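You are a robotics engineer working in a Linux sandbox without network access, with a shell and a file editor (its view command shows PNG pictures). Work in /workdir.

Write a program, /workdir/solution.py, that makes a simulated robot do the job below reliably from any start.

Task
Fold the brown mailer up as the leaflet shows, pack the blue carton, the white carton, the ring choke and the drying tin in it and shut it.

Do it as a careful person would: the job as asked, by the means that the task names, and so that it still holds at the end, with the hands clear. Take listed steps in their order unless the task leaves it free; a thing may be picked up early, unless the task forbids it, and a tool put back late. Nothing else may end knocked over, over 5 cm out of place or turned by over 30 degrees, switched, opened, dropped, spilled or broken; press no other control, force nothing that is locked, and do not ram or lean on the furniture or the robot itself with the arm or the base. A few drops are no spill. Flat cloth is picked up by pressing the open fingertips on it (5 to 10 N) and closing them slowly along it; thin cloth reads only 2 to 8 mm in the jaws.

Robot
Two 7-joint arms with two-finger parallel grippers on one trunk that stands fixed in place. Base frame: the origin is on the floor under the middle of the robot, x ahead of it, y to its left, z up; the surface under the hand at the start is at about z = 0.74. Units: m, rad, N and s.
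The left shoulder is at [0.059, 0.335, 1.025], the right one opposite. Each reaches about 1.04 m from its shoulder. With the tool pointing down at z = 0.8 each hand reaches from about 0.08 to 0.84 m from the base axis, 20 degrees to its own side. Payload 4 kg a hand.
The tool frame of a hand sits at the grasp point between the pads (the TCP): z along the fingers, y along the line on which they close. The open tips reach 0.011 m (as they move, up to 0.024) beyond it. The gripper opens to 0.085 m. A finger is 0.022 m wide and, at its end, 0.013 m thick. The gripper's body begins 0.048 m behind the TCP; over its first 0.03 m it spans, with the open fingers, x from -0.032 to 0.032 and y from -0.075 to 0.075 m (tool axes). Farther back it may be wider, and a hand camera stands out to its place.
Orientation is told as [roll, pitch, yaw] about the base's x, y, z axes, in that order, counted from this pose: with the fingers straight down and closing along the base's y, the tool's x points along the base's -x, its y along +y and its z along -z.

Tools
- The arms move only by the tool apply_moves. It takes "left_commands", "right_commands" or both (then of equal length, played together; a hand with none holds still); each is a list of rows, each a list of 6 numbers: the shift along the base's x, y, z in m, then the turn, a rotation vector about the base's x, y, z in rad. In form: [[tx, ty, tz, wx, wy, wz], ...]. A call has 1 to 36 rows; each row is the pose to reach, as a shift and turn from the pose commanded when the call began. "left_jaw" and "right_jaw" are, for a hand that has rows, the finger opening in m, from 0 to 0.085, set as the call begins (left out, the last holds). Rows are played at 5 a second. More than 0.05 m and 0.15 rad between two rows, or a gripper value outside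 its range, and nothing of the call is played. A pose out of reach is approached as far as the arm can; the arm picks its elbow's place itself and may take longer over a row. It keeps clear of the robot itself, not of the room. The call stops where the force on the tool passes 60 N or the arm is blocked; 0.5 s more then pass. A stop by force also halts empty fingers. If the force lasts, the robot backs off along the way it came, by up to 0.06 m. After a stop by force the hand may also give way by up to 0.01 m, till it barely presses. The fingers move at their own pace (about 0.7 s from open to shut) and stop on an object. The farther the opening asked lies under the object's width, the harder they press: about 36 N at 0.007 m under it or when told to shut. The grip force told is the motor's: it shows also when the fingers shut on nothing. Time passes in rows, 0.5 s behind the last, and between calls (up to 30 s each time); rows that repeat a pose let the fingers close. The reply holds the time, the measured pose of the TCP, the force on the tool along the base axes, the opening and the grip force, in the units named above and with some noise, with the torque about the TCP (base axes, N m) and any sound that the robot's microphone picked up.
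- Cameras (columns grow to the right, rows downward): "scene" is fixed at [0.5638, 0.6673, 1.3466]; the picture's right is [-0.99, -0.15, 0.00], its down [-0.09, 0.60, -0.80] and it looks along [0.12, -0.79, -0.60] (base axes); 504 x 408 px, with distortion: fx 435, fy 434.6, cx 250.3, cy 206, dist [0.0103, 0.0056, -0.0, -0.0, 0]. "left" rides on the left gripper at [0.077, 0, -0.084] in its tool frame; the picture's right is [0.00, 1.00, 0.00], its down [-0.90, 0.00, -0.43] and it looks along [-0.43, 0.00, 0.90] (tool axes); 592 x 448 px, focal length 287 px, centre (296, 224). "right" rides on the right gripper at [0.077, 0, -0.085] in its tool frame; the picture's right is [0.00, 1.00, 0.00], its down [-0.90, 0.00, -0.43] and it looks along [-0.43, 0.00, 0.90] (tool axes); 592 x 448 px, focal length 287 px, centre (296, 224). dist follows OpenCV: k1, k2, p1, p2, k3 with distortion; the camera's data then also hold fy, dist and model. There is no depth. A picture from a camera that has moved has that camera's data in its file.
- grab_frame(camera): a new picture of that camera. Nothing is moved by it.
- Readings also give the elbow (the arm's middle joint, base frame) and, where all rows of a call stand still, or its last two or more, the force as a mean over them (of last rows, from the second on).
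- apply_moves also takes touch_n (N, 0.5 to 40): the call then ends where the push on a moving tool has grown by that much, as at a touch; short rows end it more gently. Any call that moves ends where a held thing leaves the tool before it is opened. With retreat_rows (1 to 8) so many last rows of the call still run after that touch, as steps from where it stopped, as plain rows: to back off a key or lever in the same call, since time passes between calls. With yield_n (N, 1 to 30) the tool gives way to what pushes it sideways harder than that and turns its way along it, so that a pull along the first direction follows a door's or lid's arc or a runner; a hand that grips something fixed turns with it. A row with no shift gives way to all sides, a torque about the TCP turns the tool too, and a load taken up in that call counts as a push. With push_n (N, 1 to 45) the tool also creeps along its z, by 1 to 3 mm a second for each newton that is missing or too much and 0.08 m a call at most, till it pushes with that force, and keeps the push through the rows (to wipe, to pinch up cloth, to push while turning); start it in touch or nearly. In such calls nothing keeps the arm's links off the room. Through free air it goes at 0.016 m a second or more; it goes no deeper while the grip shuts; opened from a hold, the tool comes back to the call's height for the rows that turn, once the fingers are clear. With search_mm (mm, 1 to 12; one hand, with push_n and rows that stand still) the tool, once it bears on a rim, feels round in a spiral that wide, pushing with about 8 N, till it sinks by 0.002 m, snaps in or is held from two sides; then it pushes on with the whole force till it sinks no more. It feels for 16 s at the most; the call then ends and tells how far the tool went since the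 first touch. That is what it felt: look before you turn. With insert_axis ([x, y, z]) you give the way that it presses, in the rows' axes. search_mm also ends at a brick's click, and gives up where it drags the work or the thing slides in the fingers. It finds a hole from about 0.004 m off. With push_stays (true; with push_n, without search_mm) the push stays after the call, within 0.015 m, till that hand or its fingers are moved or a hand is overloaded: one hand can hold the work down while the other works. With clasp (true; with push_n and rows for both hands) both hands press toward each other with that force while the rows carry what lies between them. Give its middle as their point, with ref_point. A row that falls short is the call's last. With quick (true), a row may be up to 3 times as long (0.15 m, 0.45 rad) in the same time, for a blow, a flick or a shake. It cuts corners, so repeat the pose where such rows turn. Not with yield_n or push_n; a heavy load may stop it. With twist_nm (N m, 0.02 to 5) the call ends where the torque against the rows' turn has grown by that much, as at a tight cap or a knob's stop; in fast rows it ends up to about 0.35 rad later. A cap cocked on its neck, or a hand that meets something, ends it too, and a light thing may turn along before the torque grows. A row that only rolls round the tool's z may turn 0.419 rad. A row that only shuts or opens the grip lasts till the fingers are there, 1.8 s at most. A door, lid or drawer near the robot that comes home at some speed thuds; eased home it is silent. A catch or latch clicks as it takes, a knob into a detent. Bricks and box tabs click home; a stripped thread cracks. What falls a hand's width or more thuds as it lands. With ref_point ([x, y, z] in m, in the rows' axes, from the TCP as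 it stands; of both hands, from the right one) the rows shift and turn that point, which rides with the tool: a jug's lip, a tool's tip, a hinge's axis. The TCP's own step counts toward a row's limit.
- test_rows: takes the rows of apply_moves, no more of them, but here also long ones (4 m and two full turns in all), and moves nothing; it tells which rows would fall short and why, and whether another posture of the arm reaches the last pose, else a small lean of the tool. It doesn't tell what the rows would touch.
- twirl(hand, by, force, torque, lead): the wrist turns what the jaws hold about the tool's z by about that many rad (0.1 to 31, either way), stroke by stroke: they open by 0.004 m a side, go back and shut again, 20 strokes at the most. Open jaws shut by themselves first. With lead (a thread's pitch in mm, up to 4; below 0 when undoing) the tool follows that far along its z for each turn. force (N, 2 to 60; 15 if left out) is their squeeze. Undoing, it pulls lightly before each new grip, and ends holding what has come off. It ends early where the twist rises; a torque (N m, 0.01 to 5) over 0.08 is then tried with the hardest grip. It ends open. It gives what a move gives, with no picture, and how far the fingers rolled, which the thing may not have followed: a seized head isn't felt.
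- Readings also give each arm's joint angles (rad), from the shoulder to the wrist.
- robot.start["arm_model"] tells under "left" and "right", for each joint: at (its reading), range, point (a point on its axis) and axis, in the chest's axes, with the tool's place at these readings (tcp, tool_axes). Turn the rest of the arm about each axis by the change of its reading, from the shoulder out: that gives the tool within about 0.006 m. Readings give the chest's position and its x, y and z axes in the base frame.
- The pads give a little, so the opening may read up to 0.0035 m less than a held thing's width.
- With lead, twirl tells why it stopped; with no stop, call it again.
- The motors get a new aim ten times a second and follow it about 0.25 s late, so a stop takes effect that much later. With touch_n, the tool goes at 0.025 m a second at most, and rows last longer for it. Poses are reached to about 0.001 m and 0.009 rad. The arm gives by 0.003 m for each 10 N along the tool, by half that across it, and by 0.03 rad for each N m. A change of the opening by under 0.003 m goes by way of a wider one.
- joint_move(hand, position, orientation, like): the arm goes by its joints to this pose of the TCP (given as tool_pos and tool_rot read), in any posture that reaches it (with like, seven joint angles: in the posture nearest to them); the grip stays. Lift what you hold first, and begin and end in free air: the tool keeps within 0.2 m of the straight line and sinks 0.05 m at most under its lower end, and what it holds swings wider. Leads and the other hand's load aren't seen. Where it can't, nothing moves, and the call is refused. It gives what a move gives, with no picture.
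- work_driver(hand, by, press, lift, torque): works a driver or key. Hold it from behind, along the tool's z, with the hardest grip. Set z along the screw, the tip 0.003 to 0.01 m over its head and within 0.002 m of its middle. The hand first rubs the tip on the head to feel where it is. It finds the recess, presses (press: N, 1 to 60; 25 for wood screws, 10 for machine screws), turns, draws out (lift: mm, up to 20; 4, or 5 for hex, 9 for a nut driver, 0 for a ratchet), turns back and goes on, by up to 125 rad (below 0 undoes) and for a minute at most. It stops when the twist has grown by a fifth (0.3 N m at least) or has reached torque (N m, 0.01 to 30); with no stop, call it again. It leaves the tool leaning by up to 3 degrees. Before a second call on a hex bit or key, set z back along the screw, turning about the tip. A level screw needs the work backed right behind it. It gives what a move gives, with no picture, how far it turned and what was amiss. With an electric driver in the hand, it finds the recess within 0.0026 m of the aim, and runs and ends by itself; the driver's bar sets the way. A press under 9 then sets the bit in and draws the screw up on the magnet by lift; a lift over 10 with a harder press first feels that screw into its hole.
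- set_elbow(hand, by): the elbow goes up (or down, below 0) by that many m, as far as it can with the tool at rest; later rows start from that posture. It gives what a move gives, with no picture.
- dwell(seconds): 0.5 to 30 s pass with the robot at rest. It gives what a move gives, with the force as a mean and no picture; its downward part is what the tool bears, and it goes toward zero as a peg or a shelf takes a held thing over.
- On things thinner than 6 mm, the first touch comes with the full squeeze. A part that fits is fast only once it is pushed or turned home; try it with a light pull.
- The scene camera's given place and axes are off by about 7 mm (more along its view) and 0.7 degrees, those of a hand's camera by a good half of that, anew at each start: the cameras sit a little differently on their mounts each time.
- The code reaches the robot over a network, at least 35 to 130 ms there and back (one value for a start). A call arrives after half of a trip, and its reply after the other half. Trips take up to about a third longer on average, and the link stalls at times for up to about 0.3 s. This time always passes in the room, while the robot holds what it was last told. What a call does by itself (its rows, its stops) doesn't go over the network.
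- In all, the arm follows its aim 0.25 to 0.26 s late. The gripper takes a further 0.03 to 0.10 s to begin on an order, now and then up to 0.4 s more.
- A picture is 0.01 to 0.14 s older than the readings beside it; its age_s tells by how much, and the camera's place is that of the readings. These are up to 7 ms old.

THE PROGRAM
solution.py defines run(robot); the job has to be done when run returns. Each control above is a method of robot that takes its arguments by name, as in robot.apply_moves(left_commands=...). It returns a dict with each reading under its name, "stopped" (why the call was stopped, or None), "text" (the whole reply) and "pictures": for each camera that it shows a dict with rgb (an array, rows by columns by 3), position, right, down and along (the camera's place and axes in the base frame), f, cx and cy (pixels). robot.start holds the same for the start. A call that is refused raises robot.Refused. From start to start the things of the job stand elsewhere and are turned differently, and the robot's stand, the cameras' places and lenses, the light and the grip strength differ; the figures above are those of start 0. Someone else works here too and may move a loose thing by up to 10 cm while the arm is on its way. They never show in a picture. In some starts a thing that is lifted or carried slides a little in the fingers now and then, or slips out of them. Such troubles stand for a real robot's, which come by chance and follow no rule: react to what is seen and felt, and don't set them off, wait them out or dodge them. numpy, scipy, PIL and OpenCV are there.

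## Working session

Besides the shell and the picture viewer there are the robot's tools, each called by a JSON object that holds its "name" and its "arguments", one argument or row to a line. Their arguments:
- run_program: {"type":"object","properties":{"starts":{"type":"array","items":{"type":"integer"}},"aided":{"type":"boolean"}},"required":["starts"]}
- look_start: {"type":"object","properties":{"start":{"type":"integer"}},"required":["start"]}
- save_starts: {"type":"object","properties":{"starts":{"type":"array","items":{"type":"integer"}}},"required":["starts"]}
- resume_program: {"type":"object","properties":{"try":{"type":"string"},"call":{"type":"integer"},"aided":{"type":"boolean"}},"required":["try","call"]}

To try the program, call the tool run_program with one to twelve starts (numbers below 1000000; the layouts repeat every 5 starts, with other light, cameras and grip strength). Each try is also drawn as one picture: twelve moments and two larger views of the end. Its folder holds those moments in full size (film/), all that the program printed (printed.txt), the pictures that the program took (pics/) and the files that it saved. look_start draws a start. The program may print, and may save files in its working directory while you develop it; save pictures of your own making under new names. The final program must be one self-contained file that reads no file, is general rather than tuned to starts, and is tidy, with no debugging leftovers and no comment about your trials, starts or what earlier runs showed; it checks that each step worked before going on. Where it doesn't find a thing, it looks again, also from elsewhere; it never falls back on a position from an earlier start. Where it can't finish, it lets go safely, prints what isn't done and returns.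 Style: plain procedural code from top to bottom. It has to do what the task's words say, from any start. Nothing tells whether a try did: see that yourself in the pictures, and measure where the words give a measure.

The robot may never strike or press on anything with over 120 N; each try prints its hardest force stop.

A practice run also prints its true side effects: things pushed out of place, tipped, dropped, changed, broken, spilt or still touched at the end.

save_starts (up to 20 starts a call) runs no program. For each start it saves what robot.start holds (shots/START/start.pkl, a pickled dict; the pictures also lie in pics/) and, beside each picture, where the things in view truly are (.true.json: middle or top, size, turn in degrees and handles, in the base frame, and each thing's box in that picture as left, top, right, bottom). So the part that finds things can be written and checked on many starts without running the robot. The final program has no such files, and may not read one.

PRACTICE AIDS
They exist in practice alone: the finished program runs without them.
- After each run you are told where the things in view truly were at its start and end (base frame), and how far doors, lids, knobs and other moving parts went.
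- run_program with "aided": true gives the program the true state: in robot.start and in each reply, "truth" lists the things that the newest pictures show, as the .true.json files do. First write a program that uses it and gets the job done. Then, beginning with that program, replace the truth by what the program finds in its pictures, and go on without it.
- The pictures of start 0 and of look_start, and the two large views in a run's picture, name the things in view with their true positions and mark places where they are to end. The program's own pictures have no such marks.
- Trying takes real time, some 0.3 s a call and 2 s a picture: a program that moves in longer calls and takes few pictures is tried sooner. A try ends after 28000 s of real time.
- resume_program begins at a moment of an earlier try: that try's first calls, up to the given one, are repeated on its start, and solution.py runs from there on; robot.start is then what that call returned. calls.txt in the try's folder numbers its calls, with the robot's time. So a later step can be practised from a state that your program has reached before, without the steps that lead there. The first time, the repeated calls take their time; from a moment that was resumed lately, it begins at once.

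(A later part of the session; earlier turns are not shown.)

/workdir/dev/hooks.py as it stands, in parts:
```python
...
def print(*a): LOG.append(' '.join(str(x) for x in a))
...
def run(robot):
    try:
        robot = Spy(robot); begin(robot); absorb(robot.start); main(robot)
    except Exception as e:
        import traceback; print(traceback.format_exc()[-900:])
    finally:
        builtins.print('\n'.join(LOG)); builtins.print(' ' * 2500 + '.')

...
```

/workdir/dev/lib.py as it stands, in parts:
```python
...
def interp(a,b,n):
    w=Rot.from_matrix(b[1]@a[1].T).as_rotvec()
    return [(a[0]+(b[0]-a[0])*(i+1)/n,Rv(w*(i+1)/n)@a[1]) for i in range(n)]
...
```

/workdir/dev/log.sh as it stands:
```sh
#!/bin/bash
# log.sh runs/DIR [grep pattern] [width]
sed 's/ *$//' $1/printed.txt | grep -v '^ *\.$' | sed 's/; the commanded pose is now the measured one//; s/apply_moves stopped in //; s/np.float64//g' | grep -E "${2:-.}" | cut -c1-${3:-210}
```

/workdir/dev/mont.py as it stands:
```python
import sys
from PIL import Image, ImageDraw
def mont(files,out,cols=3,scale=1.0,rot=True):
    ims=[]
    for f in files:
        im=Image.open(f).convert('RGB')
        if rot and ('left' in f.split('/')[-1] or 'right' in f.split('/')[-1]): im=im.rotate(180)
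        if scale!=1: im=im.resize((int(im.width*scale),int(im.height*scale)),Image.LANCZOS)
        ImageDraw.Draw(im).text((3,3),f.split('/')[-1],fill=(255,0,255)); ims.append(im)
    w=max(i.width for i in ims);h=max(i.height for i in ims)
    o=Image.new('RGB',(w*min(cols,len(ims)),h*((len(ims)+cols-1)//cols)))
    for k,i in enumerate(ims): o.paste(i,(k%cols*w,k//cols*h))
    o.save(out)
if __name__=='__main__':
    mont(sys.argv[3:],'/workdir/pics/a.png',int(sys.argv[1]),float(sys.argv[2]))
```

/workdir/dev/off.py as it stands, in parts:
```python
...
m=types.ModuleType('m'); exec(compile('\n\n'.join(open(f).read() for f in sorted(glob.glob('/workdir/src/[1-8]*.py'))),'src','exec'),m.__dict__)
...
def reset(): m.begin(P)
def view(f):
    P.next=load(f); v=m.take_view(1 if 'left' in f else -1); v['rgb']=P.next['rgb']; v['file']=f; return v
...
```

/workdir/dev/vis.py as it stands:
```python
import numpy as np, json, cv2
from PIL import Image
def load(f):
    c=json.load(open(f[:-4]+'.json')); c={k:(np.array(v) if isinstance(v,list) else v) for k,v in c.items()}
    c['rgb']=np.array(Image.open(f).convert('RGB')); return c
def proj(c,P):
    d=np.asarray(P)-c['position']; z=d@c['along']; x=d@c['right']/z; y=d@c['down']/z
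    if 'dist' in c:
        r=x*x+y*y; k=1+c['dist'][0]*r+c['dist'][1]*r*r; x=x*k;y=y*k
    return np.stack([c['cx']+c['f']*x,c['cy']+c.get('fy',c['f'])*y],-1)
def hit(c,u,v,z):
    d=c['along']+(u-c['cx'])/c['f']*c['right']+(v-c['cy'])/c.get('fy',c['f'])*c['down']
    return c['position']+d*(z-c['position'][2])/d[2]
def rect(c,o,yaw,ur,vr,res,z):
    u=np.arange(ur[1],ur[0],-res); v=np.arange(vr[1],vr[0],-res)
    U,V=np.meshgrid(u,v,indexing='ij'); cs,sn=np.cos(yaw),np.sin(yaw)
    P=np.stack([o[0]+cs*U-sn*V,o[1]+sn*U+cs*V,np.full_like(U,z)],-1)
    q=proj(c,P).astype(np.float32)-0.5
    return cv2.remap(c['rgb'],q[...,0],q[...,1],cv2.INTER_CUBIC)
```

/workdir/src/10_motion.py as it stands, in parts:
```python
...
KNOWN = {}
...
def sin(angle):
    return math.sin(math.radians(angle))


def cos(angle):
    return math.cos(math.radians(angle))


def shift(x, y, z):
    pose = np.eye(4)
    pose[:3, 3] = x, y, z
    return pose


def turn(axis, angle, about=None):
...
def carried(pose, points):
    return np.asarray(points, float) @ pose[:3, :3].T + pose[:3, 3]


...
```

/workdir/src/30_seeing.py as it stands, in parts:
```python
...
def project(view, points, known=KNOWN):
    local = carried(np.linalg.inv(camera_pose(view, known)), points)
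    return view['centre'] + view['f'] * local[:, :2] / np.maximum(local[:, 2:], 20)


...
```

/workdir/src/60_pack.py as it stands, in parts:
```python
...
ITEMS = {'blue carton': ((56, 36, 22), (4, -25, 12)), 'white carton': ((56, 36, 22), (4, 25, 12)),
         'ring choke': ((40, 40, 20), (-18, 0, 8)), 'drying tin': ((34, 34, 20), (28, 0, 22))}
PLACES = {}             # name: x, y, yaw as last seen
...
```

```bash
cd /workdir && cat > dev/it0.py <<'EOF'
from off import *
def run_views(d):
    R=json.load(open(f'{d}/record.json')); F=sorted(f for f in glob.glob(f'{d}/pics/*.png') if 'left' in f or 'right' in f)
    F=[f for f in F if not os.path.basename(f).startswith('000_')]
    return list(zip(R,F))
if __name__=='__main__':
    rows=[]
    for d in sorted(glob.glob('runs/038_*'))+['runs/035_start0']:
        reset(); RV=run_views(d); row=[]
        for name in m.ITEMS:
            for r,f in RV[:2]:
                if name in r['truth']:
                    t=r['truth'][name]; v=view(f)
                    if t['centre'][1]*v['side']<0: continue
                    c=m.project(v,np.array([t['centre']])*1000)[0]
                    row.append(cv2.resize(cv2.getRectSubPix(v['rgb'],(70,60),tuple(map(float,c))),None,fx=3,fy=3,interpolation=cv2.INTER_CUBIC)[::-1,::-1])
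        rows.append(np.hstack(row[:4]))
    im=np.vstack(rows); im=np.hstack([im[:540],im[540:]])
    cv2.imwrite('pics/a.png',im[...,::-1])
EOF
cd /workdir && PYTHONPATH=dev python3 dev/it0.py; ls runs/038_start1/pics | head -30 | tr '\n' ' '
```

```text
000_left.json 000_left.png 000_right.json 000_right.png 000_scene.json 000_scene.png 004_left.json 004_left.png 005_right.json 005_right.png 008_left.json 008_left.png 009_right.json 009_right.png 011_left.json 011_left.png 012_right.json 012_right.png 015_scene.json 015_scene.png 017_left.json 017_left.png 029_left.json 029_left.png 042_left.json 042_left.png 043_right.json 043_right.png 044_scene.json 044_scene.png Traceback (most recent call last):
  File "/workdir/dev/it0.py", line 1, in <module>
    from off import *
  File "/workdir/dev/off.py", line 2, in <module>
    import sys, json, time, numpy as np, cv2, pickle, glob, os
ModuleNotFoundError: No module named 'cv2'
```

View /workdir/pics/a.png

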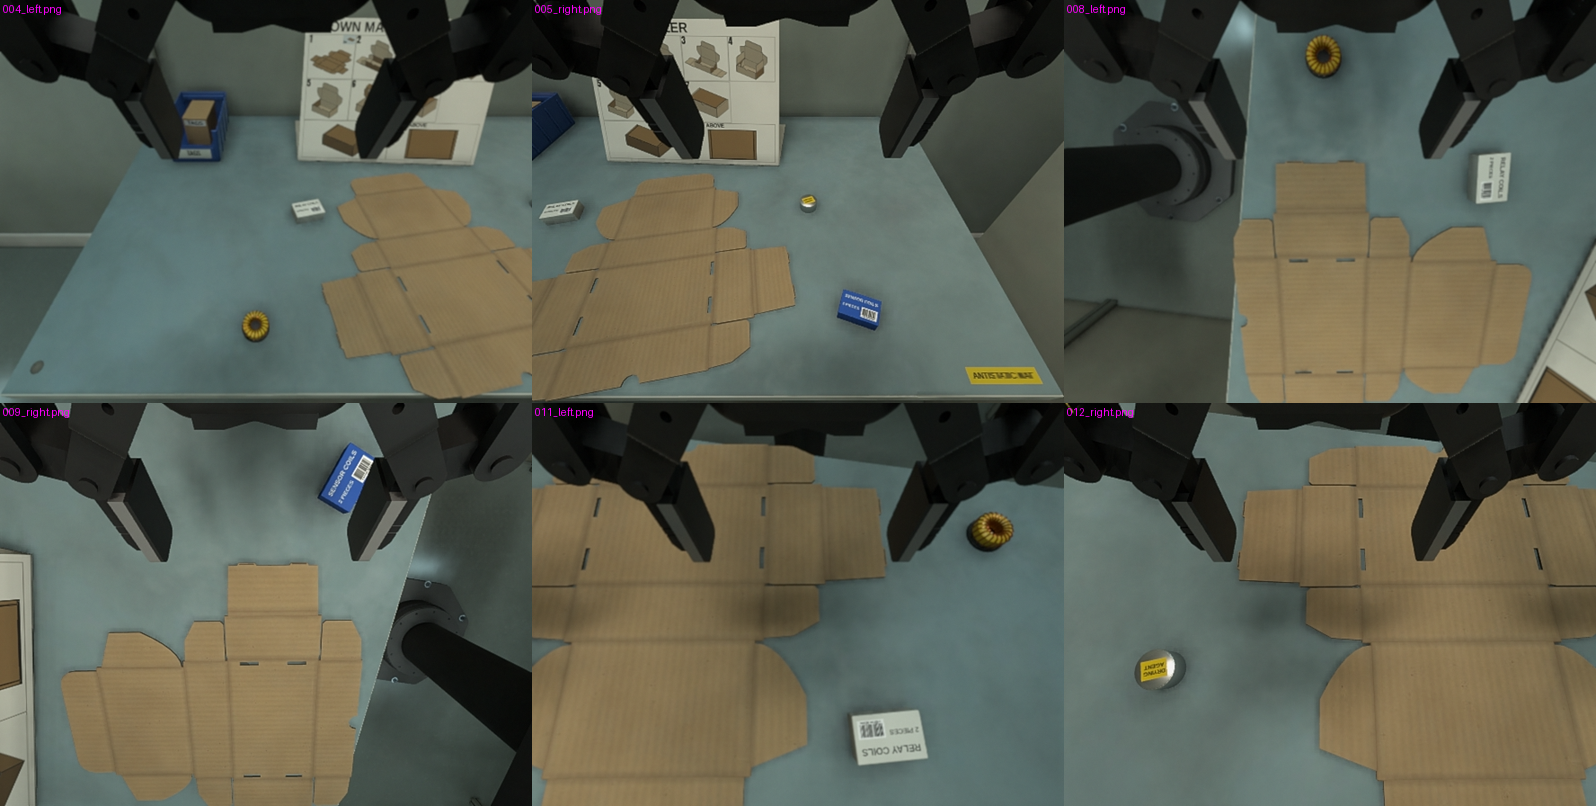

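```bash
cd /workdir && echo $PYTHONPATH; python3 dev/it0.py
```

```text
(no output)
```

View /workdir/pics/a.png

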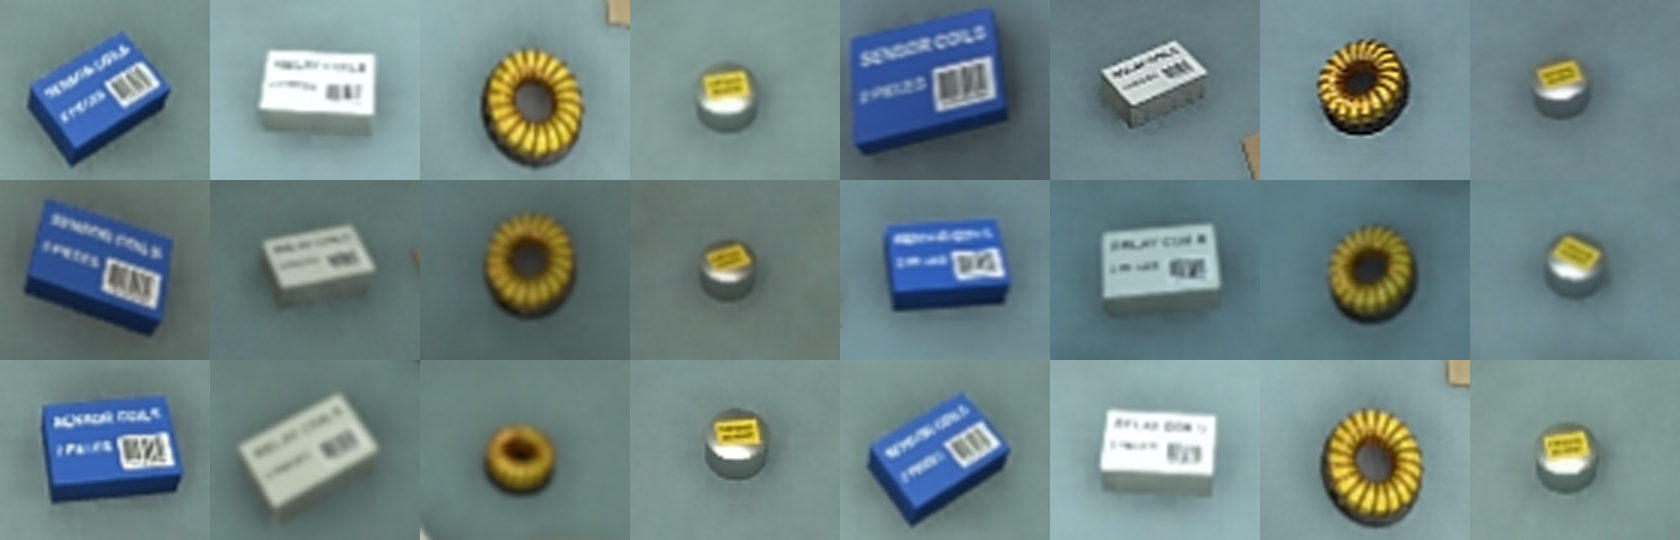

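```bash
cd /workdir && cat > dev/it1.py <<'EOF'
from it0 import *
fs=[]
for d in ('runs/038_start1','runs/038_start4','runs/038_start3','runs/038_start0'):
    RV=run_views(d); 
    for i,(r,f) in enumerate(RV):
        pair=(r['side']==1 and i+1<len(RV) and RV[i+1][0]['call']==r['call']+1) or (r['side']==-1 and RV[i-1][0]['call']==r['call']-1)
        if not pair: fs.append(f)
print(fs)
from mont import mont
mont(fs[:16],'pics/a.png',4,0.66)
EOF
python3 dev/it1.py
```

```text
['runs/038_start1/pics/017_left.png', 'runs/038_start1/pics/029_left.png', 'runs/038_start1/pics/277_right.png', 'runs/038_start1/pics/291_right.png', 'runs/038_start1/pics/294_left.png', 'runs/038_start1/pics/308_left.png', 'runs/038_start1/pics/311_left.png', 'runs/038_start1/pics/320_left.png', 'runs/038_start1/pics/323_right.png', 'runs/038_start1/pics/333_right.png', 'runs/038_start4/pics/264_right.png', 'runs/038_start3/pics/018_right.png', 'runs/038_start3/pics/030_left.png', 'runs/038_start3/pics/269_right.png', 'runs/038_start3/pics/283_right.png', 'runs/038_start0/pics/017_left.png', 'runs/038_start0/pics/255_right.png', 'runs/038_start0/pics/269_right.png', 'runs/038_start0/pics/272_left.png', 'runs/038_start0/pics/286_left.png', 'runs/038_start0/pics/289_left.png', 'runs/038_start0/pics/298_left.png', 'runs/038_start0/pics/301_right.png', 'runs/038_start0/pics/311_right.png']
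```

View /workdir/pics/a.png

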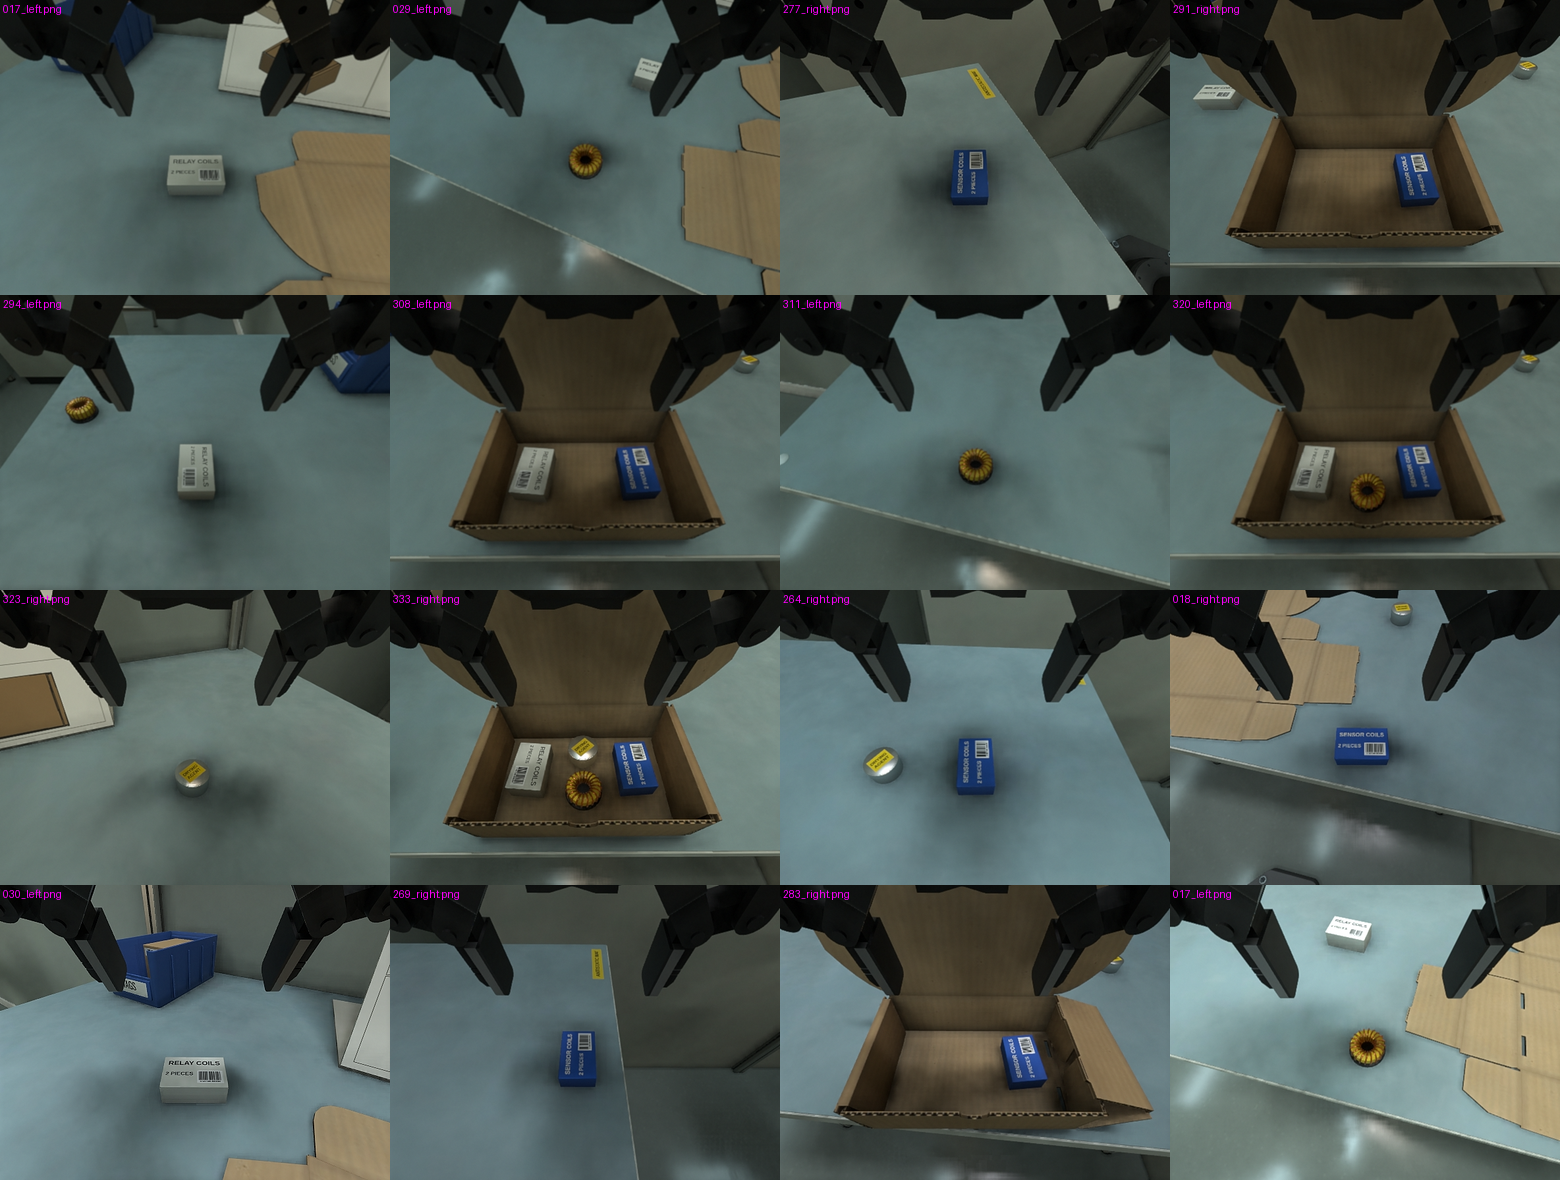

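```bash
cd /workdir && for s in 0 1 2 3 4; do echo == $s; dev/log.sh runs/038_start$s 'close 8|drag 7|press 50|press 46|heard' 260 | sed -E 's/ e-?[0-9.]+//g; s/ (L|R)(BE|FE)=[0-9.]+//g; s/ M\[.*//' | awk 'NR<=12' | cut -c1-200; done; grep -h -m3 "MOVED" runs/03[58]_start*/printed.txt
```

```text
== 0
[162] 344s close 8 | r [0, -95, 15] F[0.1, -0.7, 0.0] w10.1 | l [0, 88, 66] F[-0.2, 0.0, 3.9] w42.8 | RIW=109.4 ROW=89.9 RWT=69.4
[164] 347s drag 7 | r [0, -95, 12] F[-2.9, -1.8, 9.6] w10.1 | l [0, 87, 66] F[0.5, -0.4, 4.1] w42.8 | RIW=109.5 ROW=89.9 RWT=69.3
[172] 358s press 50 | r [1, -92, 66] F[-7.2, -2.9, 27.8] w0.0 | l [0, 88, 66] F[0.5, -0.1, 3.6] w42.8 | RIW=108.6 ROW=90.0 RWT=69.9
[173] 360s press 46 | r [1, -91, 66] F[-9.2, -3.7, 34.9] w0.0 | l [0, 88, 66] F[0.9, 0.1, 3.8] w42.8 | RIW=108.8 ROW=90.3 RWT=69.7
[201] 410s close 8 | l [0, 95, 14] F[-0.0, -0.9, -2.3] w9.2 | r [-60, -19, 24] F[-0.4, 0.7, 6.3] w3.1 | FW=87.7 LIW=110.1 LOW=90.0 LWT=70.0 RIW=106.9 ROW=89.7 RWT=69.8
[203] 413s drag 7 | l [0, 95, 14] F[-3.2, 0.9, 11.6] w9.2 | r [-60, -19, 24] F[0.2, 1.2, 5.8] w3.1 | FW=87.7 LIW=109.8 LOW=90.0 LWT=70.3 RIW=106.8 ROW=89.7 RWT=69.8
   !209 apply_moves  heard: click, click heard: click, click
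[211] 424s press 50 | l [0, 91, 64] F[-5.1, 2.0, 23.2] w0.2 | r [-60, -19, 23] F[1.3, 1.1, 4.8] w2.8 | FW=87.7 LIW=95.0 LOW=90.4 LWT=85.4 RIW=106.3 RWT=69.8
[212] 426s press 46 | l [0, 91, 64] F[-6.3, 2.4, 30.3] w0.2 | r [-60, -20, 23] F[0.9, 1.0, 4.6] w2.8 | FW=87.7 LIW=91.6 LOW=90.4 LWT=88.8 RIW=106.2 RWT=69.8
== 1
[184] 373s close 8 | r [-1, -95, 15] F[0.7, -0.1, -0.6] w9.2 | l [0, 86, 66] F[-0.2, 0.5, 7.1] w42.3 | RIW=108.4 ROW=89.9 RWT=71.8
[186] 377s drag 7 | r [0, -95, 13] F[-3.7, -3.1, 12.9] w9.1 | l [0, 86, 66] F[0.3, -0.2, 6.9] w42.3 | RIW=106.8 ROW=90.0 RWT=73.4
   !192 apply_moves  heard: click, click heard: click, click
[194] 388s press 50 | r [0, -91, 63] F[-6.0, -2.4, 23.2] w0.4 | l [0, 87, 66] F[1.0, 0.6, 6.6] w42.3 | RIW=98.0 ROW=90.4 RWT=81.2
[195] 390s press 46 | r [1, -92, 62] F[-8.3, -3.8, 30.3] w0.4 | l [0, 87, 66] F[1.6, 0.3, 6.2] w42.3 | RIW=94.1 ROW=90.4 RWT=85.2
[223] 439s close 8 | l [1, 95, 16] F[-0.1, -1.1, 3.3] w10.6 | r [-59, -18, 25] F[-0.2, 0.9, 5.7] w2.8 | FW=87.5 LIW=109.5 LOW=89.9 LWT=69.3 RIW=94.1 ROW=89.5 RWT=85.2
   !224 apply_moves  heard: click, click heard: click, click
[225] 442s drag 7 | l [2, 95, 12] F[-1.0, -0.1, 9.6] w9.7 | r [-59, -18, 25] F[0.0, 0.8, 5.0] w2.8 | FW=87.5 LIW=100.1 LOW=89.9 LWT=80.3 RIW=94.1 ROW=89.5 RWT=85.2
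[233] 453s press 50 | l [0, 91, 63] F[-6.3, 1.2, 24.2] w0.0 | r [-59, -19, 24] F[0.8, 0.5, 4.6] w2.7 | FW=87.7 LIW=86.5 LOW=90.4 LWT=93.9 RIW=94.1 RWT=85.2
[234] 455s press 46 | l [0, 91, 63] F[-6.7, 3.2, 31.1] w0.0 | r [-59, -19, 24] F[0.8, 0.9, 4.3] w2.7 | FW=87.6 LIW=86.4 LOW=90.4 LWT=94.0 RIW=94.1 RWT=85.2
== 2
[167] 354s close 8 | r [0, -97, 15] F[0.0, -2.0, 0.2] w13.6 | l [1, 88, 66] F[-0.7, 0.4, 5.0] w44.7 | LOW=1.8 RIW=105.6 ROW=89.6 RWT=70.0
[169] 358s drag 7 | r [0, -96, 9] F[-0.3, -3.8, 5.2] w11.2 | l [1, 88, 66] F[0.1, 0.6, 5.6] w44.4 | RIW=108.5 ROW=89.8 RWT=69.6
[177] 370s press 50 | r [0, -93, 66] F[-7.2, -5.1, 28.5] w0.1 | l [1, 88, 66] F[1.0, 0.2, 5.0] w44.8 | RIW=108.1 ROW=90.4 RWT=69.5
[178] 371s press 46 | r [0, -93, 65] F[-8.8, -6.7, 35.6] w0.1 | l [1, 88, 66] F[1.4, 0.2, 4.7] w44.8 | RIW=108.0 ROW=90.4 RWT=69.6
[209] 435s close 8 | l [-1, 94, 14] F[0.5, -2.1, 0.0] w10.7 | r [-59, -19, 24] F[0.1, 2.6, 5.2] w3.4 | FW=87.6 LIW=109.5 LOW=89.9 LWT=69.3 RIW=106.0 ROW=89.6 RWT=69.8
[211] 438s drag 7 | l [1, 94, 9] F[-1.9, 1.2, 6.0] w9.1 | r [-59, -19, 23] F[0.2, 2.2, 5.1] w3.4 | FW=87.6 LIW=102.4 LOW=89.7 LWT=77.9 RIW=105.7 ROW=89.6 RWT=69.9
   !217 apply_moves  heard: click, click heard: click, click
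[219] 450s press 50 | l [0, 91, 64] F[-4.0, 1.6, 23.5] w0.0 | r [-59, -20, 23] F[0.8, 1.1, 4.3] w3.4 | FW=87.7 LIW=95.0 LOW=90.4 LWT=84.2 RIW=104.8 ROW=89.5 RWT=70.3
[220] 452s press 46 | l [1, 91, 64] F[-7.1, 2.8, 31.0] w0.0 | r [-59, -20, 23] F[0.4, 1.2, 3.8] w3.4 | FW=87.7 LIW=92.1 LOW=90.4 LWT=88.3 RIW=63.5 ROW=51.9
== 3
[172] 366s close 8 | r [0, -96, 15] F[1.2, -1.7, 0.3] w11.2 | l [-1, 87, 66] F[-0.3, 0.3, 6.4] w43.7 | RIW=108.5 ROW=89.8 RWT=69.6
[174] 369s drag 7 | r [0, -96, 13] F[-2.6, -3.6, 9.3] w10.7 | l [0, 86, 66] F[-0.4, 0.1, 6.5] w43.4 | RIW=108.7 ROW=89.8 RWT=69.5
[182] 381s press 50 | r [1, -91, 64] F[-6.3, -0.5, 23.3] w0.0 | l [0, 86, 66] F[0.7, -0.6, 6.0] w43.4 | RIW=108.0 ROW=89.8 RWT=69.8
[183] 383s press 46 | r [1, -90, 64] F[-8.2, -1.5, 30.6] w0.0 | l [0, 87, 66] F[0.7, -0.2, 6.0] w43.4 | RIW=107.9 ROW=89.8 RWT=69.9
[212] 434s close 8 | l [0, 96, 14] F[-0.0, 1.4, 0.0] w9.5 | r [-58, -20, 24] F[-0.0, -0.5, 5.6] w2.8 | FW=87.6 LIW=109.2 LOW=89.9 LWT=70.9 RIW=106.2 ROW=89.6 RWT=69.8
[214] 438s drag 7 | l [1, 95, 11] F[-0.9, 4.1, 6.7] w9.5 | r [-58, -20, 24] F[0.2, -0.7, 5.2] w2.8 | FW=87.6 LIW=103.1 LOW=89.8 LWT=77.2 RIW=106.1 ROW=89.6 RWT=69.8
   !220 apply_moves  heard: click, click heard: click, click
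[222] 450s press 50 | l [1, 93, 64] F[-5.8, 2.9, 24.3] w0.1 | r [-59, -19, 23] F[0.5, 0.5, 4.8] w2.9 | FW=87.6 LIW=92.5 LOW=90.4 LWT=86.8 RIW=105.2 RWT=70.1
[223] 452s press 46 | l [1, 92, 64] F[-7.7, 4.4, 31.4] w0.1 | r [-59, -20, 23] F[1.2, 1.1, 4.9] w2.9 | FW=87.6 LIW=90.9 LOW=90.5 LWT=89.5 RIW=105.1 RWT=70.2
== 4
[167] 369s close 8 | r [-1, -96, 15] F[-0.1, -1.2, -1.2] w9.6 | l [-1, 86, 66] F[-0.2, 0.7, 5.5] w44.2 | LOW=1.7 RIW=107.0 ROW=89.9 RWT=73.1
[169] 372s drag 7 | r [0, -96, 10] F[-0.8, -1.4, 4.1] w9.2 | l [-1, 86, 66] F[0.6, -0.5, 5.4] w44.2 | RIW=105.7 ROW=90.0 RWT=74.5
   !175 apply_moves  heard: click, click heard: click, click
[177] 384s press 50 | r [0, -92, 63] F[-4.7, -2.1, 22.1] w0.0 | l [-1, 86, 66] F[0.6, -0.5, 5.0] w44.2 | RIW=87.1 ROW=90.4 RWT=93.3
[178] 386s press 46 | r [0, -92, 63] F[-7.0, -2.8, 30.0] w0.0 | l [-1, 86, 66] F[1.0, -0.4, 4.8] w44.2 | RIW=86.4 ROW=90.4 RWT=94.0
[208] 445s close 8 | l [0, 95, 15] F[-0.7, -0.6, 2.3] w10.3 | r [-60, -19, 23] F[-0.7, 1.9, 4.3] w3.4 | FW=87.8 LIW=109.6 LOW=89.9 LWT=69.3 RIW=86.1 ROW=89.5 RWT=93.1
   !209 apply_moves  heard: click, click heard: click, click
[210] 449s drag 7 | l [1, 95, 10] F[0.1, -0.1, 6.1] w9.9 | r [-60, -19, 23] F[-0.4, 1.2, 4.0] w2.8 | FW=87.8 LIW=99.5 LOW=89.7 LWT=80.8 RIW=86.2 ROW=89.5 RWT=93.1
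[218] 460s press 50 | l [1, 91, 64] F[-3.5, 0.6, 22.8] w0.1 | r [-59, -20, 23] F[1.5, 0.8, 3.1] w3.1 | FW=87.8 LIW=86.9 LOW=90.4 LWT=93.5 RIW=86.2 RWT=93.1
[219] 462s press 46 | l [1, 91, 64] F[-6.2, 1.4, 28.8] w0.1 | r [-59, -20, 23] F[2.1, 0.9, 2.8] w3.1 | FW=87.8 LIW=86.5 LOW=90.4 LWT=94.0 RIW=86.2 RWT=93.1
MOVED white carton (730, 280, 90) (923.0, 245.0, -55.0)
```

```bash
cd /workdir && cat > dev/it2.py <<'EOF'
from it0 import *
def truth_place(t): return t['centre'][0]*1000,t['centre'][1]*1000,t['yaw'],t['foot_top_z'][0]*1000
def all_views():
    for d in sorted(glob.glob('runs/038_*'))+sorted(glob.glob('runs/035_*')):
        reset(); RV=run_views(d)
        for i,(r,f) in enumerate(RV):
            v=view(f); K={(eval(k) if k[0]=='(' else k):x for k,x in RV[min(max(i,6),len(RV)-1)][0]['known'].items()}
            m.KNOWN.update(K); m.KNOWN['table']=740.0
            yield v,r['truth'],i
if __name__=='__main__':
    tiles={n:[] for n in m.ITEMS}
    for v,T,i in all_views():
        for n in m.ITEMS:
            if n in T and '038' in v['file']:
                x,y,yaw,z=truth_place(T[n]); h=m.ITEMS[n][0][2]
                c=m.project(v,np.array([[x,y,z+h]]))[0]
                d=np.linalg.norm(v['pose'][:3,3]-(x,y,z))
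                if not(60<c[0]<530 and 50<c[1]<240) or d>260: continue
                g=np.mgrid[-45:45:.75,-45:45:.75].reshape(2,-1).T
                P=m.carried(m.shift(x,y,z+h)@m.turn('z',yaw),np.c_[g,g[:,0]*0]); px=np.float32(m.project(v,P)).reshape(120,120,2)
                im=cv2.remap(v['rgb'],px,None,1); w=cv2.remap(v['warmth'],px,None,1); l=cv2.remap(v['light'],px,None,1)
                im[60,::4]=im[::4,60]=(255,0,0)
                g8=lambda a,lo,hi:np.repeat(np.uint8(np.clip((a-lo)/(hi-lo),0,1)*255)[...,None],3,2)
                lo,hi={'blue carton':(-1.3,.7),'white carton':(-.2,.8)}.get(n,(0,2))
                tiles[n].append(np.vstack([im,g8(w,lo,hi),g8(l,-1.3,.7)]))
    rows=[np.hstack((t[::max(1,len(t)//6)]+[t[0]*0]*7)[:7]) for t in tiles.values()]
    print([len(t) for t in tiles.values()])
    cv2.imwrite('pics/a.png',np.vstack([np.hstack(rows[:2]),np.hstack(rows[2:])])[...,::-1])
EOF
python3 dev/it2.py
```

```text
[19, 16, 11, 9]
```

View /workdir/pics/a.png

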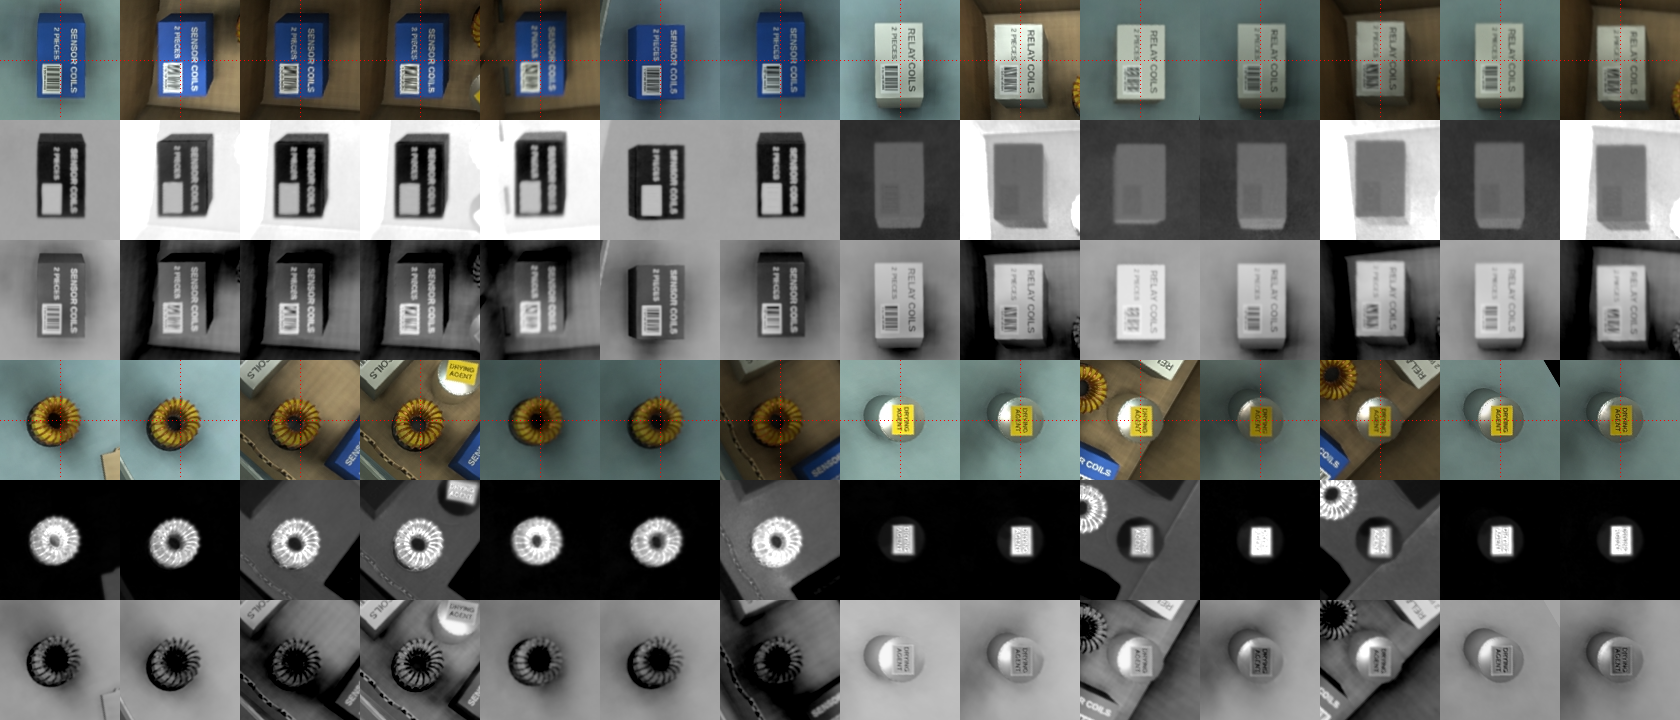

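```bash
cd /workdir && cat > src/40_items.py <<'EOF'
# --------------------------------------------------------------- the items

# Length, width and height of each item.
SIZES = {'blue carton': (56, 36, 22), 'white carton': (56, 36, 22), 'ring choke': (40, 40, 20), 'drying tin': (34, 34, 20)}
# The same for what shows best from above: a carton's top, the ring's windings, the tin's yellow label.
MARKS = {'blue carton': (56, 36, 22), 'white carton': (56, 36, 22), 'ring choke': (39, 39, 13), 'drying tin': (23, 16, 20)}
PLACES = {}             # name: x, y, yaw as last seen


def paint(view, name):
    """An image that is about 1 higher on an item's mark than around it; NaN where the fingers show."""
    warmth, light = view['warmth'], view['light']
    if name == 'blue carton':
        image = np.clip(-2 * warmth - 0.3, 0, 1) * (2 + np.clip(light, -2, 0)) * 0.8
    elif name == 'white carton':
        image = 1.5 * np.maximum(light, -1) + np.interp(warmth, (-0.1, 0.18, 0.3, 0.55), (-1, 0.7, 0.7, -1))
    else:
        image = np.clip((warmth - 0.8) / 0.7, 0, 1)
    image[270:] = np.nan
    return image


def edge_kernels(name, yaw, step):
    """Four filters, each of which gives the contrast across one side of an item's mark."""
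    length, width, _ = MARKS[name]
    reach = np.arange(-(40 // step), 40 // step + 1) * step
    x, y = np.meshgrid(reach, reach, indexing='ij')
    along, across = x * cos(yaw) + y * sin(yaw), y * cos(yaw) - x * sin(yaw)
    beyond = np.array([along - length / 2, -along - length / 2, across - width / 2, -across - width / 2])
    distance = np.hypot(x, y) - width / 2 if length == width else beyond.max(axis=0)
    ridge = -distance * np.exp(-0.5 * (distance / (1 + step / 2)) ** 2)
    kernels = [ridge * (beyond.argmax(axis=0) == i) for i in range(4)]
    return [np.float32(np.where(k > 0, k / k[k > 0].sum(), -k / k[k < 0].sum())) for k in kernels]


def match_mark(view, name, area, step, yaws, floor):
    """Where in area = (x0, x1, y0, y1) all sides of an item's mark show best: contrast, x, y, yaw."""
    xs, ys = np.arange(area[0] - 40, area[1] + 40, step), np.arange(area[2] - 40, area[3] + 40, step)
    points = np.stack(np.meshgrid(xs, ys, KNOWN['table'] + floor + MARKS[name][2], indexing='ij'), axis=-1)
    pixels = np.float32(project(view, points.reshape(-1, 3))).reshape(len(xs), len(ys), 2)
    plan = cv2.remap(np.float32(paint(view, name)), pixels, None, cv2.INTER_LINEAR, borderValue=np.nan)
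    seen = cv2.distanceTransform(np.pad(np.uint8(np.isfinite(plan)), 1), cv2.DIST_L2, 3)[1:-1, 1:-1] * step > 34
    best = 0, 0, 0, 0
    for yaw in yaws if MARKS[name][0] != MARKS[name][1] else [0]:
        contrast = np.min([cv2.filter2D(np.nan_to_num(plan), -1, k) for k in edge_kernels(name, yaw, step)], axis=0) * seen
        i, j = np.unravel_index(contrast.argmax(), contrast.shape)
        best = max(best, (contrast[i, j], xs[i], ys[j], yaw))
    return best


def spot_item(view, name, area, floor=0):
    """Contrast and place of an item that lies in area, floor mm above the table."""
    _, x, y, yaw = match_mark(view, name, area, 2, range(0, 180, 10), floor)
    contrast, *place = match_mark(view, name, (x - 2, x + 2, y - 2, y + 2), 0.7, range(yaw - 8, yaw + 9, 2), floor)
    return contrast, place
EOF
cat > dev/it3.py <<'EOF'
from it2 import *
def shots():
    for s in sorted(map(int,os.listdir('shots'))):
        reset(); T={t['name']:t for c in ('scene','left','right') for t in json.load(open(f'shots/{s}/pics/000_{c}.true.json'))['things']}
        for h in ('left','right'): yield view(f'shots/{s}/pics/000_{h}.png'),T,0
res={n:[] for n in m.SIZES}; t0=time.time(); c=0
def everything():
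    ALL={}
    for v,T,i in all_views():
        if i==0: ALL={}
        ALL.update(T)
        if '035' in v['file'] and i>6: continue
        yield v,T,i
for v,T,i in (shots() if sys.argv[1]=='s' else everything()):
    for n in m.SIZES:
        vis=False; z=740
        if n in T:
            x,y,yaw,z=truth_place(T[n]); p=m.project(v,np.array([[x+a,y+b,z+20] for a in(-27,27) for b in(-27,27)]))
            vis=(p.min(0)>0).all() and (p.max(0)<(592,268)).all()
        sc,pl=m.spot_item(v,n,(480,940,-520,520),z-740 if z<745 else 0); c+=1
        err=(pl[0]-x,pl[1]-y,(pl[2]-yaw+90)%180-90) if n in T else (99,99,0)
        res[n].append((v['file'],vis,float(sc),np.round(err,1),np.round(pl)))
print('time each',(time.time()-t0)/c)
for n,R in res.items():
    hit=[r for r in R if np.hypot(*r[3][:2])<12]; miss=[r for r in R if np.hypot(*r[3][:2])>=12]
    E=np.array([r[3] for r in hit]); print(n,len(hit),'score',np.percentile([r[2] for r in hit],[0,5,25,50,100]).round(2),'err rms',np.sqrt((E**2).mean(0)).round(1),'max',np.abs(E).max(0))
    for r in sorted(hit,key=lambda r:r[2])[:3]: print('    low',r[0][5:],r[1],round(r[2],2),r[3])
    for r in sorted(miss,key=lambda r:-r[2])[:4]: print('    false',r[0][5:],r[1],round(r[2],2),r[4])
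    print('    visible but missed',[(r[0][5:],round(r[2],2)) for r in miss if r[1]][:8])
EOF
(python3 -W ignore dev/it3.py s > /tmp/a.txt &  python3 -W ignore dev/it3.py r > /tmp/b.txt; wait); cat /tmp/a.txt /tmp/b.txt
```

```text
Still running in the background as job /tmp/bash_jobs.1000/26b2b9e5713a (pid 6466).Traceback (most recent call last):
  File "/workdir/dev/it3.py", line 26, in <module>
    E=np.array([r[3] for r in hit]); print(n,len(hit),'score',np.percentile([r[2] for r in hit],[0,5,25,50,100]).round(2),'err rms',np.sqrt((E**2).mean(0)).round(1),'max',np.abs(E).max(0))
                                                              ~~~~~~~~~~~~~^^^^^^^^^^^^^^^^^^^^^^^^^^^^^^^^^^^^^
    return _quantile_unchecked(
        a, q, axis, out, overwrite_input, method, keepdims, weights)
    return _ureduce(a,
                    func=_quantile_ureduce_func,
    ...<5 lines>...
                    overwrite_input=overwrite_input,
                    method=method)
    r = func(a, **kwargs)
    result = _quantile(arr,
                       quantiles=q,
    ...<2 lines>...
                       out=out,
                       weights=wgt)
    slices_having_nans = np.isnan(arr[-1, ...])
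                                  ~~~^^^^^^^^^
IndexError: index -1 is out of bounds for axis 0 with size 0
```

```bash
cd /workdir && kill -- -$(cat /tmp/bash_jobs.1000/26b2b9e5713a/pid); cat /tmp/a.txt; cat > /tmp/t.py <<'EOF'
import sys; sys.path.insert(0,'/workdir/dev')
from it2 import *
import cProfile
v,T,i=next(all_views())
cProfile.run("print(m.spot_item(v,'white carton',(480,940,-520,520)))",'/tmp/p')
import pstats; pstats.Stats('/tmp/p').sort_stats('tottime').print_stats(5)
print(T['white carton'])
EOF
python3 -W ignore /tmp/t.py | tail -22 | cut -c1-170
```

```text
time each 0.9368491984903813
blue carton 23 score [0.2  0.42 0.47 0.5  0.81] err rms [ 4.6  4.  13.8] max [11.3  7.7 65. ]
    low /5/pics/000_right.png True 0.2 [-3.7  0.7 65. ]
    low /101/pics/000_right.png True 0.42 [ -4.3  -0.6 -10. ]
    low /8/pics/000_right.png True 0.44 [ 1.  -4.3 -2. ]
    false /60011/pics/000_right.png True 0.62 [ 567. -353.   70.]
    false /0/pics/000_right.png False 0.16 [ 625. -323.    0.]
    false /70012/pics/000_left.png False 0.15 [ 599. -293.   78.]
    false /90014/pics/000_right.png False 0.14 [ 631. -324.   66.]
    visible but missed [('/60011/pics/000_right.png', 0.62)]
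white carton 3 score [0.36 0.38 0.46 0.57 0.95] err rms [ 5.2  2.8 14.3] max [ 6.3  3.7 24. ]
    low /2007/pics/000_left.png True 0.36 [ -3.    1.8 -24. ]
    low /300017/pics/000_left.png True 0.57 [-5.7 -3.7  6. ]
    low /7/pics/000_left.png True 0.95 [-6.3  2.6  0. ]
    false /17/pics/000_left.png False 0.44 [636. 282.  98.]
    false /9/pics/000_left.png False 0.28 [649. 288.  88.]
    false /12/pics/000_left.png False 0.25 [637. 286. 130.]
    false /404/pics/000_left.png False 0.19 [489. -61. 114.]
    visible but missed []
ring choke 29 score [0.01 0.19 0.24 0.32 0.52] err rms [ 3.9  2.7 78.5] max [ 9.3  5.7 83. ]
    low /13/pics/000_left.png False 0.01 [ -9.3   1.3 -74. ]
    low /600020/pics/000_left.png True 0.19 [  0.7  -4.7 -74. ]
    low /5010/pics/000_left.png True 0.2 [ -4.  -4. -74.]
    false /14/pics/000_left.png True 0.17 [589. 321.   0.]
    false /11/pics/000_right.png False 0.0 [561. 272.   0.]
    false /6/pics/000_right.png False 0.0 [ 495. -520.    0.]
    false /70012/pics/000_right.png False 0.0 [ 503. -529.    0.]
    visible but missed [('/14/pics/000_left.png', 0.17)]
(np.float32(0.84739465), [np.float64(700.0000000000027), np.float64(286.0999999999993), 86])
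Mon Dec 21 12:16:31 2026    /tmp/p

         5070 function calls in 0.912 seconds

   Ordered by: internal time
   List reduced from 115 to 5 due to restriction <5>

   ncalls  tottime  percall  cumtime  percall filename:lineno(function)
      108    0.776    0.007    0.776    0.007 {filter2D}
      270    0.015    0.000    0.015    0.000 {method 'reduce' of 'numpy.ufunc' objects}
      135    0.014    0.000    0.014    0.000 {method 'argmax' of 'numpy.ndarray' objects}
       27    0.013    0.000    0.032    0.001 src:431(edge_kernels)


{'name': 'white carton', 'centre': [0.701, 0.284, 0.751], 'size': [0.056, 0.036, 0.022], 'yaw': -94.0, 'tilt': 0, 'foot_top_z': [0.74, 0.762]}
```

```bash
cd /workdir && python3 - <<'EOF'
import re
s=open('src/40_items.py').read()
s=s.replace("""        contrast = np.min([cv2.filter2D(np.nan_to_num(plan), -1, k) for k in edge_kernels(name, yaw, step)], axis=0) * seen
""","""        sides = [cv2.filter2D(np.nan_to_num(plan), -1, kernel) for kernel in edge_kernels(name, yaw, step)]
        contrast = seen * 4 / np.sum(1 / np.maximum(sides, 0.01), axis=0)
""")
s=s.replace("reach = np.arange(-(40 // step), 40 // step + 1) * step","count = (length / 2 + 12) // step\n    reach = np.arange(-count, count + 1) * step")
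s=s.replace("match_mark(view, name, area, 2, range(0, 180, 10), floor)","match_mark(view, name, area, 2.5, range(0, 180, 12), floor)")
open('src/40_items.py','w').write(s)
s=open('dev/it3.py').read()
s=s.replace("(480,940,-520,520)","(480,940,*sorted((-120*v['side'],500*v['side'])))").replace("from it2 import *","from it2 import *\ncv2.setNumThreads(1)")
s=s.replace("        if '035' in v['file'] and i>6: continue\n","        if ('035' in v['file'] and i>5) or (i>5 and not any(n in T for n in m.SIZES)): continue\n")
s=s.replace("vis=(p.min(0)>0).all()","vis=y*v['side']>-120 and (p.min(0)>0).all()")
s=s.replace("    E=np.array","    if not hit: continue\n    E=np.array")
open('dev/it3.py','w').write(s)
EOF
export OMP_NUM_THREADS=1 OPENBLAS_NUM_THREADS=1; (timeout 500 python3 -W ignore dev/it3.py s > /tmp/a.txt &  timeout 500 python3 -W ignore dev/it3.py r > /tmp/b.txt; wait); cat /tmp/a.txt /tmp/b.txt | cut -c1-220
```

```text
time each 0.3407024621963501
blue carton 21 score [0.22 0.55 0.63 0.72 0.86] err rms [ 3.4  3.7 14.6] max [ 7.2  6.5 67. ]
    low /5/pics/000_right.png True 0.22 [-3.6  0.8 67. ]
    low /80013/pics/000_right.png True 0.55 [ 0.3 -5.3  0. ]
    low /8/pics/000_right.png True 0.59 [ 1.4 -4.2  0. ]
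    false /60011/pics/000_right.png True 0.73 [ 568. -354.   70.]
    false /6/pics/000_right.png True 0.67 [ 570. -358.   70.]
    false /90014/pics/000_right.png False 0.21 [ 631. -324.   64.]
    false /15/pics/000_right.png False 0.21 [ 623. -326.    4.]
    visible but missed [('/6/pics/000_right.png', 0.67), ('/60011/pics/000_right.png', 0.73)]
white carton 3 score [0.45 0.48 0.58 0.72 1.2 ] err rms [ 5.1  3.1 14.3] max [ 5.8  4.  24. ]
    low /2007/pics/000_left.png True 0.45 [-3.3 -1.5 24. ]
    low /300017/pics/000_left.png True 0.72 [-5.8 -4.   6. ]
    low /7/pics/000_left.png True 1.2 [-5.8  3.2  0. ]
    false /17/pics/000_left.png False 0.57 [636. 281. 102.]
    false /9/pics/000_left.png False 0.43 [650. 290.  90.]
    false /12/pics/000_left.png False 0.27 [637. 286.  86.]
    false /80013/pics/000_right.png False 0.25 [ 481. -248.   88.]
    visible but missed []
ring choke 29 score [0.04 0.2  0.31 0.38 0.55] err rms [ 4.1  2.8 78.5] max [ 9.5  5.7 83. ]
    low /13/pics/000_left.png False 0.04 [ -9.5  -4.9 -74. ]
    low /600020/pics/000_left.png True 0.2 [  0.7  -4.8 -74. ]
    low /5010/pics/000_left.png True 0.21 [ -4.3  -3.7 -74. ]
    false /14/pics/000_left.png True 0.25 [589. 321.   0.]
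    false /6/pics/000_right.png False 0.03 [ 489. -502.    0.]
    false /100015/pics/000_right.png False 0.03 [ 507. -507.    0.]
    false /0/pics/000_right.png False 0.03 [ 491. -497.    0.]
    visible but missed [('/14/pics/000_left.png', 0.25)]
time each 0.33524121405327156
blue carton 45 score [0.04 0.1  0.56 0.67 0.87] err rms [ 2.1  2.  15.1] max [10.   7.3 84. ]
    low 038_start2/pics/361_right.png True 0.04 [-0.3  1.   3. ]
    low 038_start0/pics/333_right.png True 0.04 [-1.6  7.3 23. ]
    low 038_start0/pics/351_right.png True 0.06 [  2.   2. -15.]
    false 035_start0/pics/012_right.png False 0.12 [ 657. -331.  142.]
    false 038_start0/pics/012_right.png False 0.08 [ 658. -330.   86.]
    false 038_start2/pics/343_right.png True 0.03 [545. -24.   0.]
    false 038_start2/pics/325_right.png True 0.03 [555. -30.  44.]
    visible but missed [('038_start1/pics/400_left.png', 0.01), ('038_start2/pics/325_right.png', 0.03), ('038_start2/pics/343_right.png', 0.03)]
white carton 46 score [0.65 0.87 1.13 1.38 2.52] err rms [1.  1.5 2.9] max [2.9 4.5 9. ]
    low 038_start1/pics/004_left.png True 0.65 [ 1.4 -0.5  0. ]
    low 035_start1/pics/004_left.png True 0.65 [ 1.1 -0.5  0. ]
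    low 038_start2/pics/004_left.png True 0.87 [-2.9 -0.8  0. ]
    false 038_start0/pics/269_right.png False 0.55 [558. -65.   6.]
    false 038_start3/pics/283_right.png False 0.5 [558. -59.  10.]
    false 038_start1/pics/291_right.png False 0.48 [566. -55.  -2.]
    false 035_start4/pics/012_left.png True 0.43 [668. 281.  92.]
    visible but missed [('038_start1/pics/400_left.png', 0.15), ('038_start2/pics/390_right.png', 0.06), ('038_start4/pics/012_left.png', 0.42), ('035_start4/pics/012_left.png', 0.43)]
ring choke 42 score [0.28 0.28 0.34 0.38 0.82] err rms [ 1.4  3.5 65.4] max [ 4.5  7.4 83. ]
    low 035_start0/pics/004_left.png True 0.28 [ -1.1   1.9 -74. ]
    low 038_start1/pics/004_left.png True 0.28 [-0.8 -0.7 83. ]
    low 038_start0/pics/004_left.png True 0.28 [ -1.4   1.9 -74. ]
    false 038_start1/pics/308_left.png False 0.06 [526. 109.   0.]
    false 038_start3/pics/283_right.png False 0.06 [505.  93.   0.]
    false 038_start1/pics/291_right.png False 0.06 [522. 108.   0.]
    false 038_start2/pics/176_right.png False 0.05 [505. -77.   0.]
    visible but missed [('038_start1/pics/400_left.png', 0.01), ('038_start1/pics/401_right.png', 0.01)]
drying tin 36 score [0.2  0.21 0.28 0.49 0.84] err rms [1.2 1.1 8.1] max [ 2.8  2.8 21. ]
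    low 038_start1/pics/337_right.png True 0.2 [ 1.   0.7 17. ]
    low 035_start0/pics/005_right.png True 0.21 [  2.8  -0.3 -19. ]
    low 038_start0/pics/005_right.png True 0.21 [  2.8  -0.3 -21. ]
    false 038_start0/pics/333_right.png True 0.43 [534.  -5. 120.]
    false 038_start0/pics/351_right.png True 0.4 [530.  -6. 120.]
    false 038_start0/pics/350_left.png True 0.38 [516.   0.  20.]
    false 038_start2/pics/308_left.png False 0.36 [517.  -4. 102.]
    visible but missed [('038_start0/pics/333_right.png', 0.43), ('038_start0/pics/350_left.png', 0.38), ('038_start0/pics/351_right.png', 0.4), ('038_start1/pics/355_right.png', 0.31), ('038_start1/pics/371_left.png', 0
```

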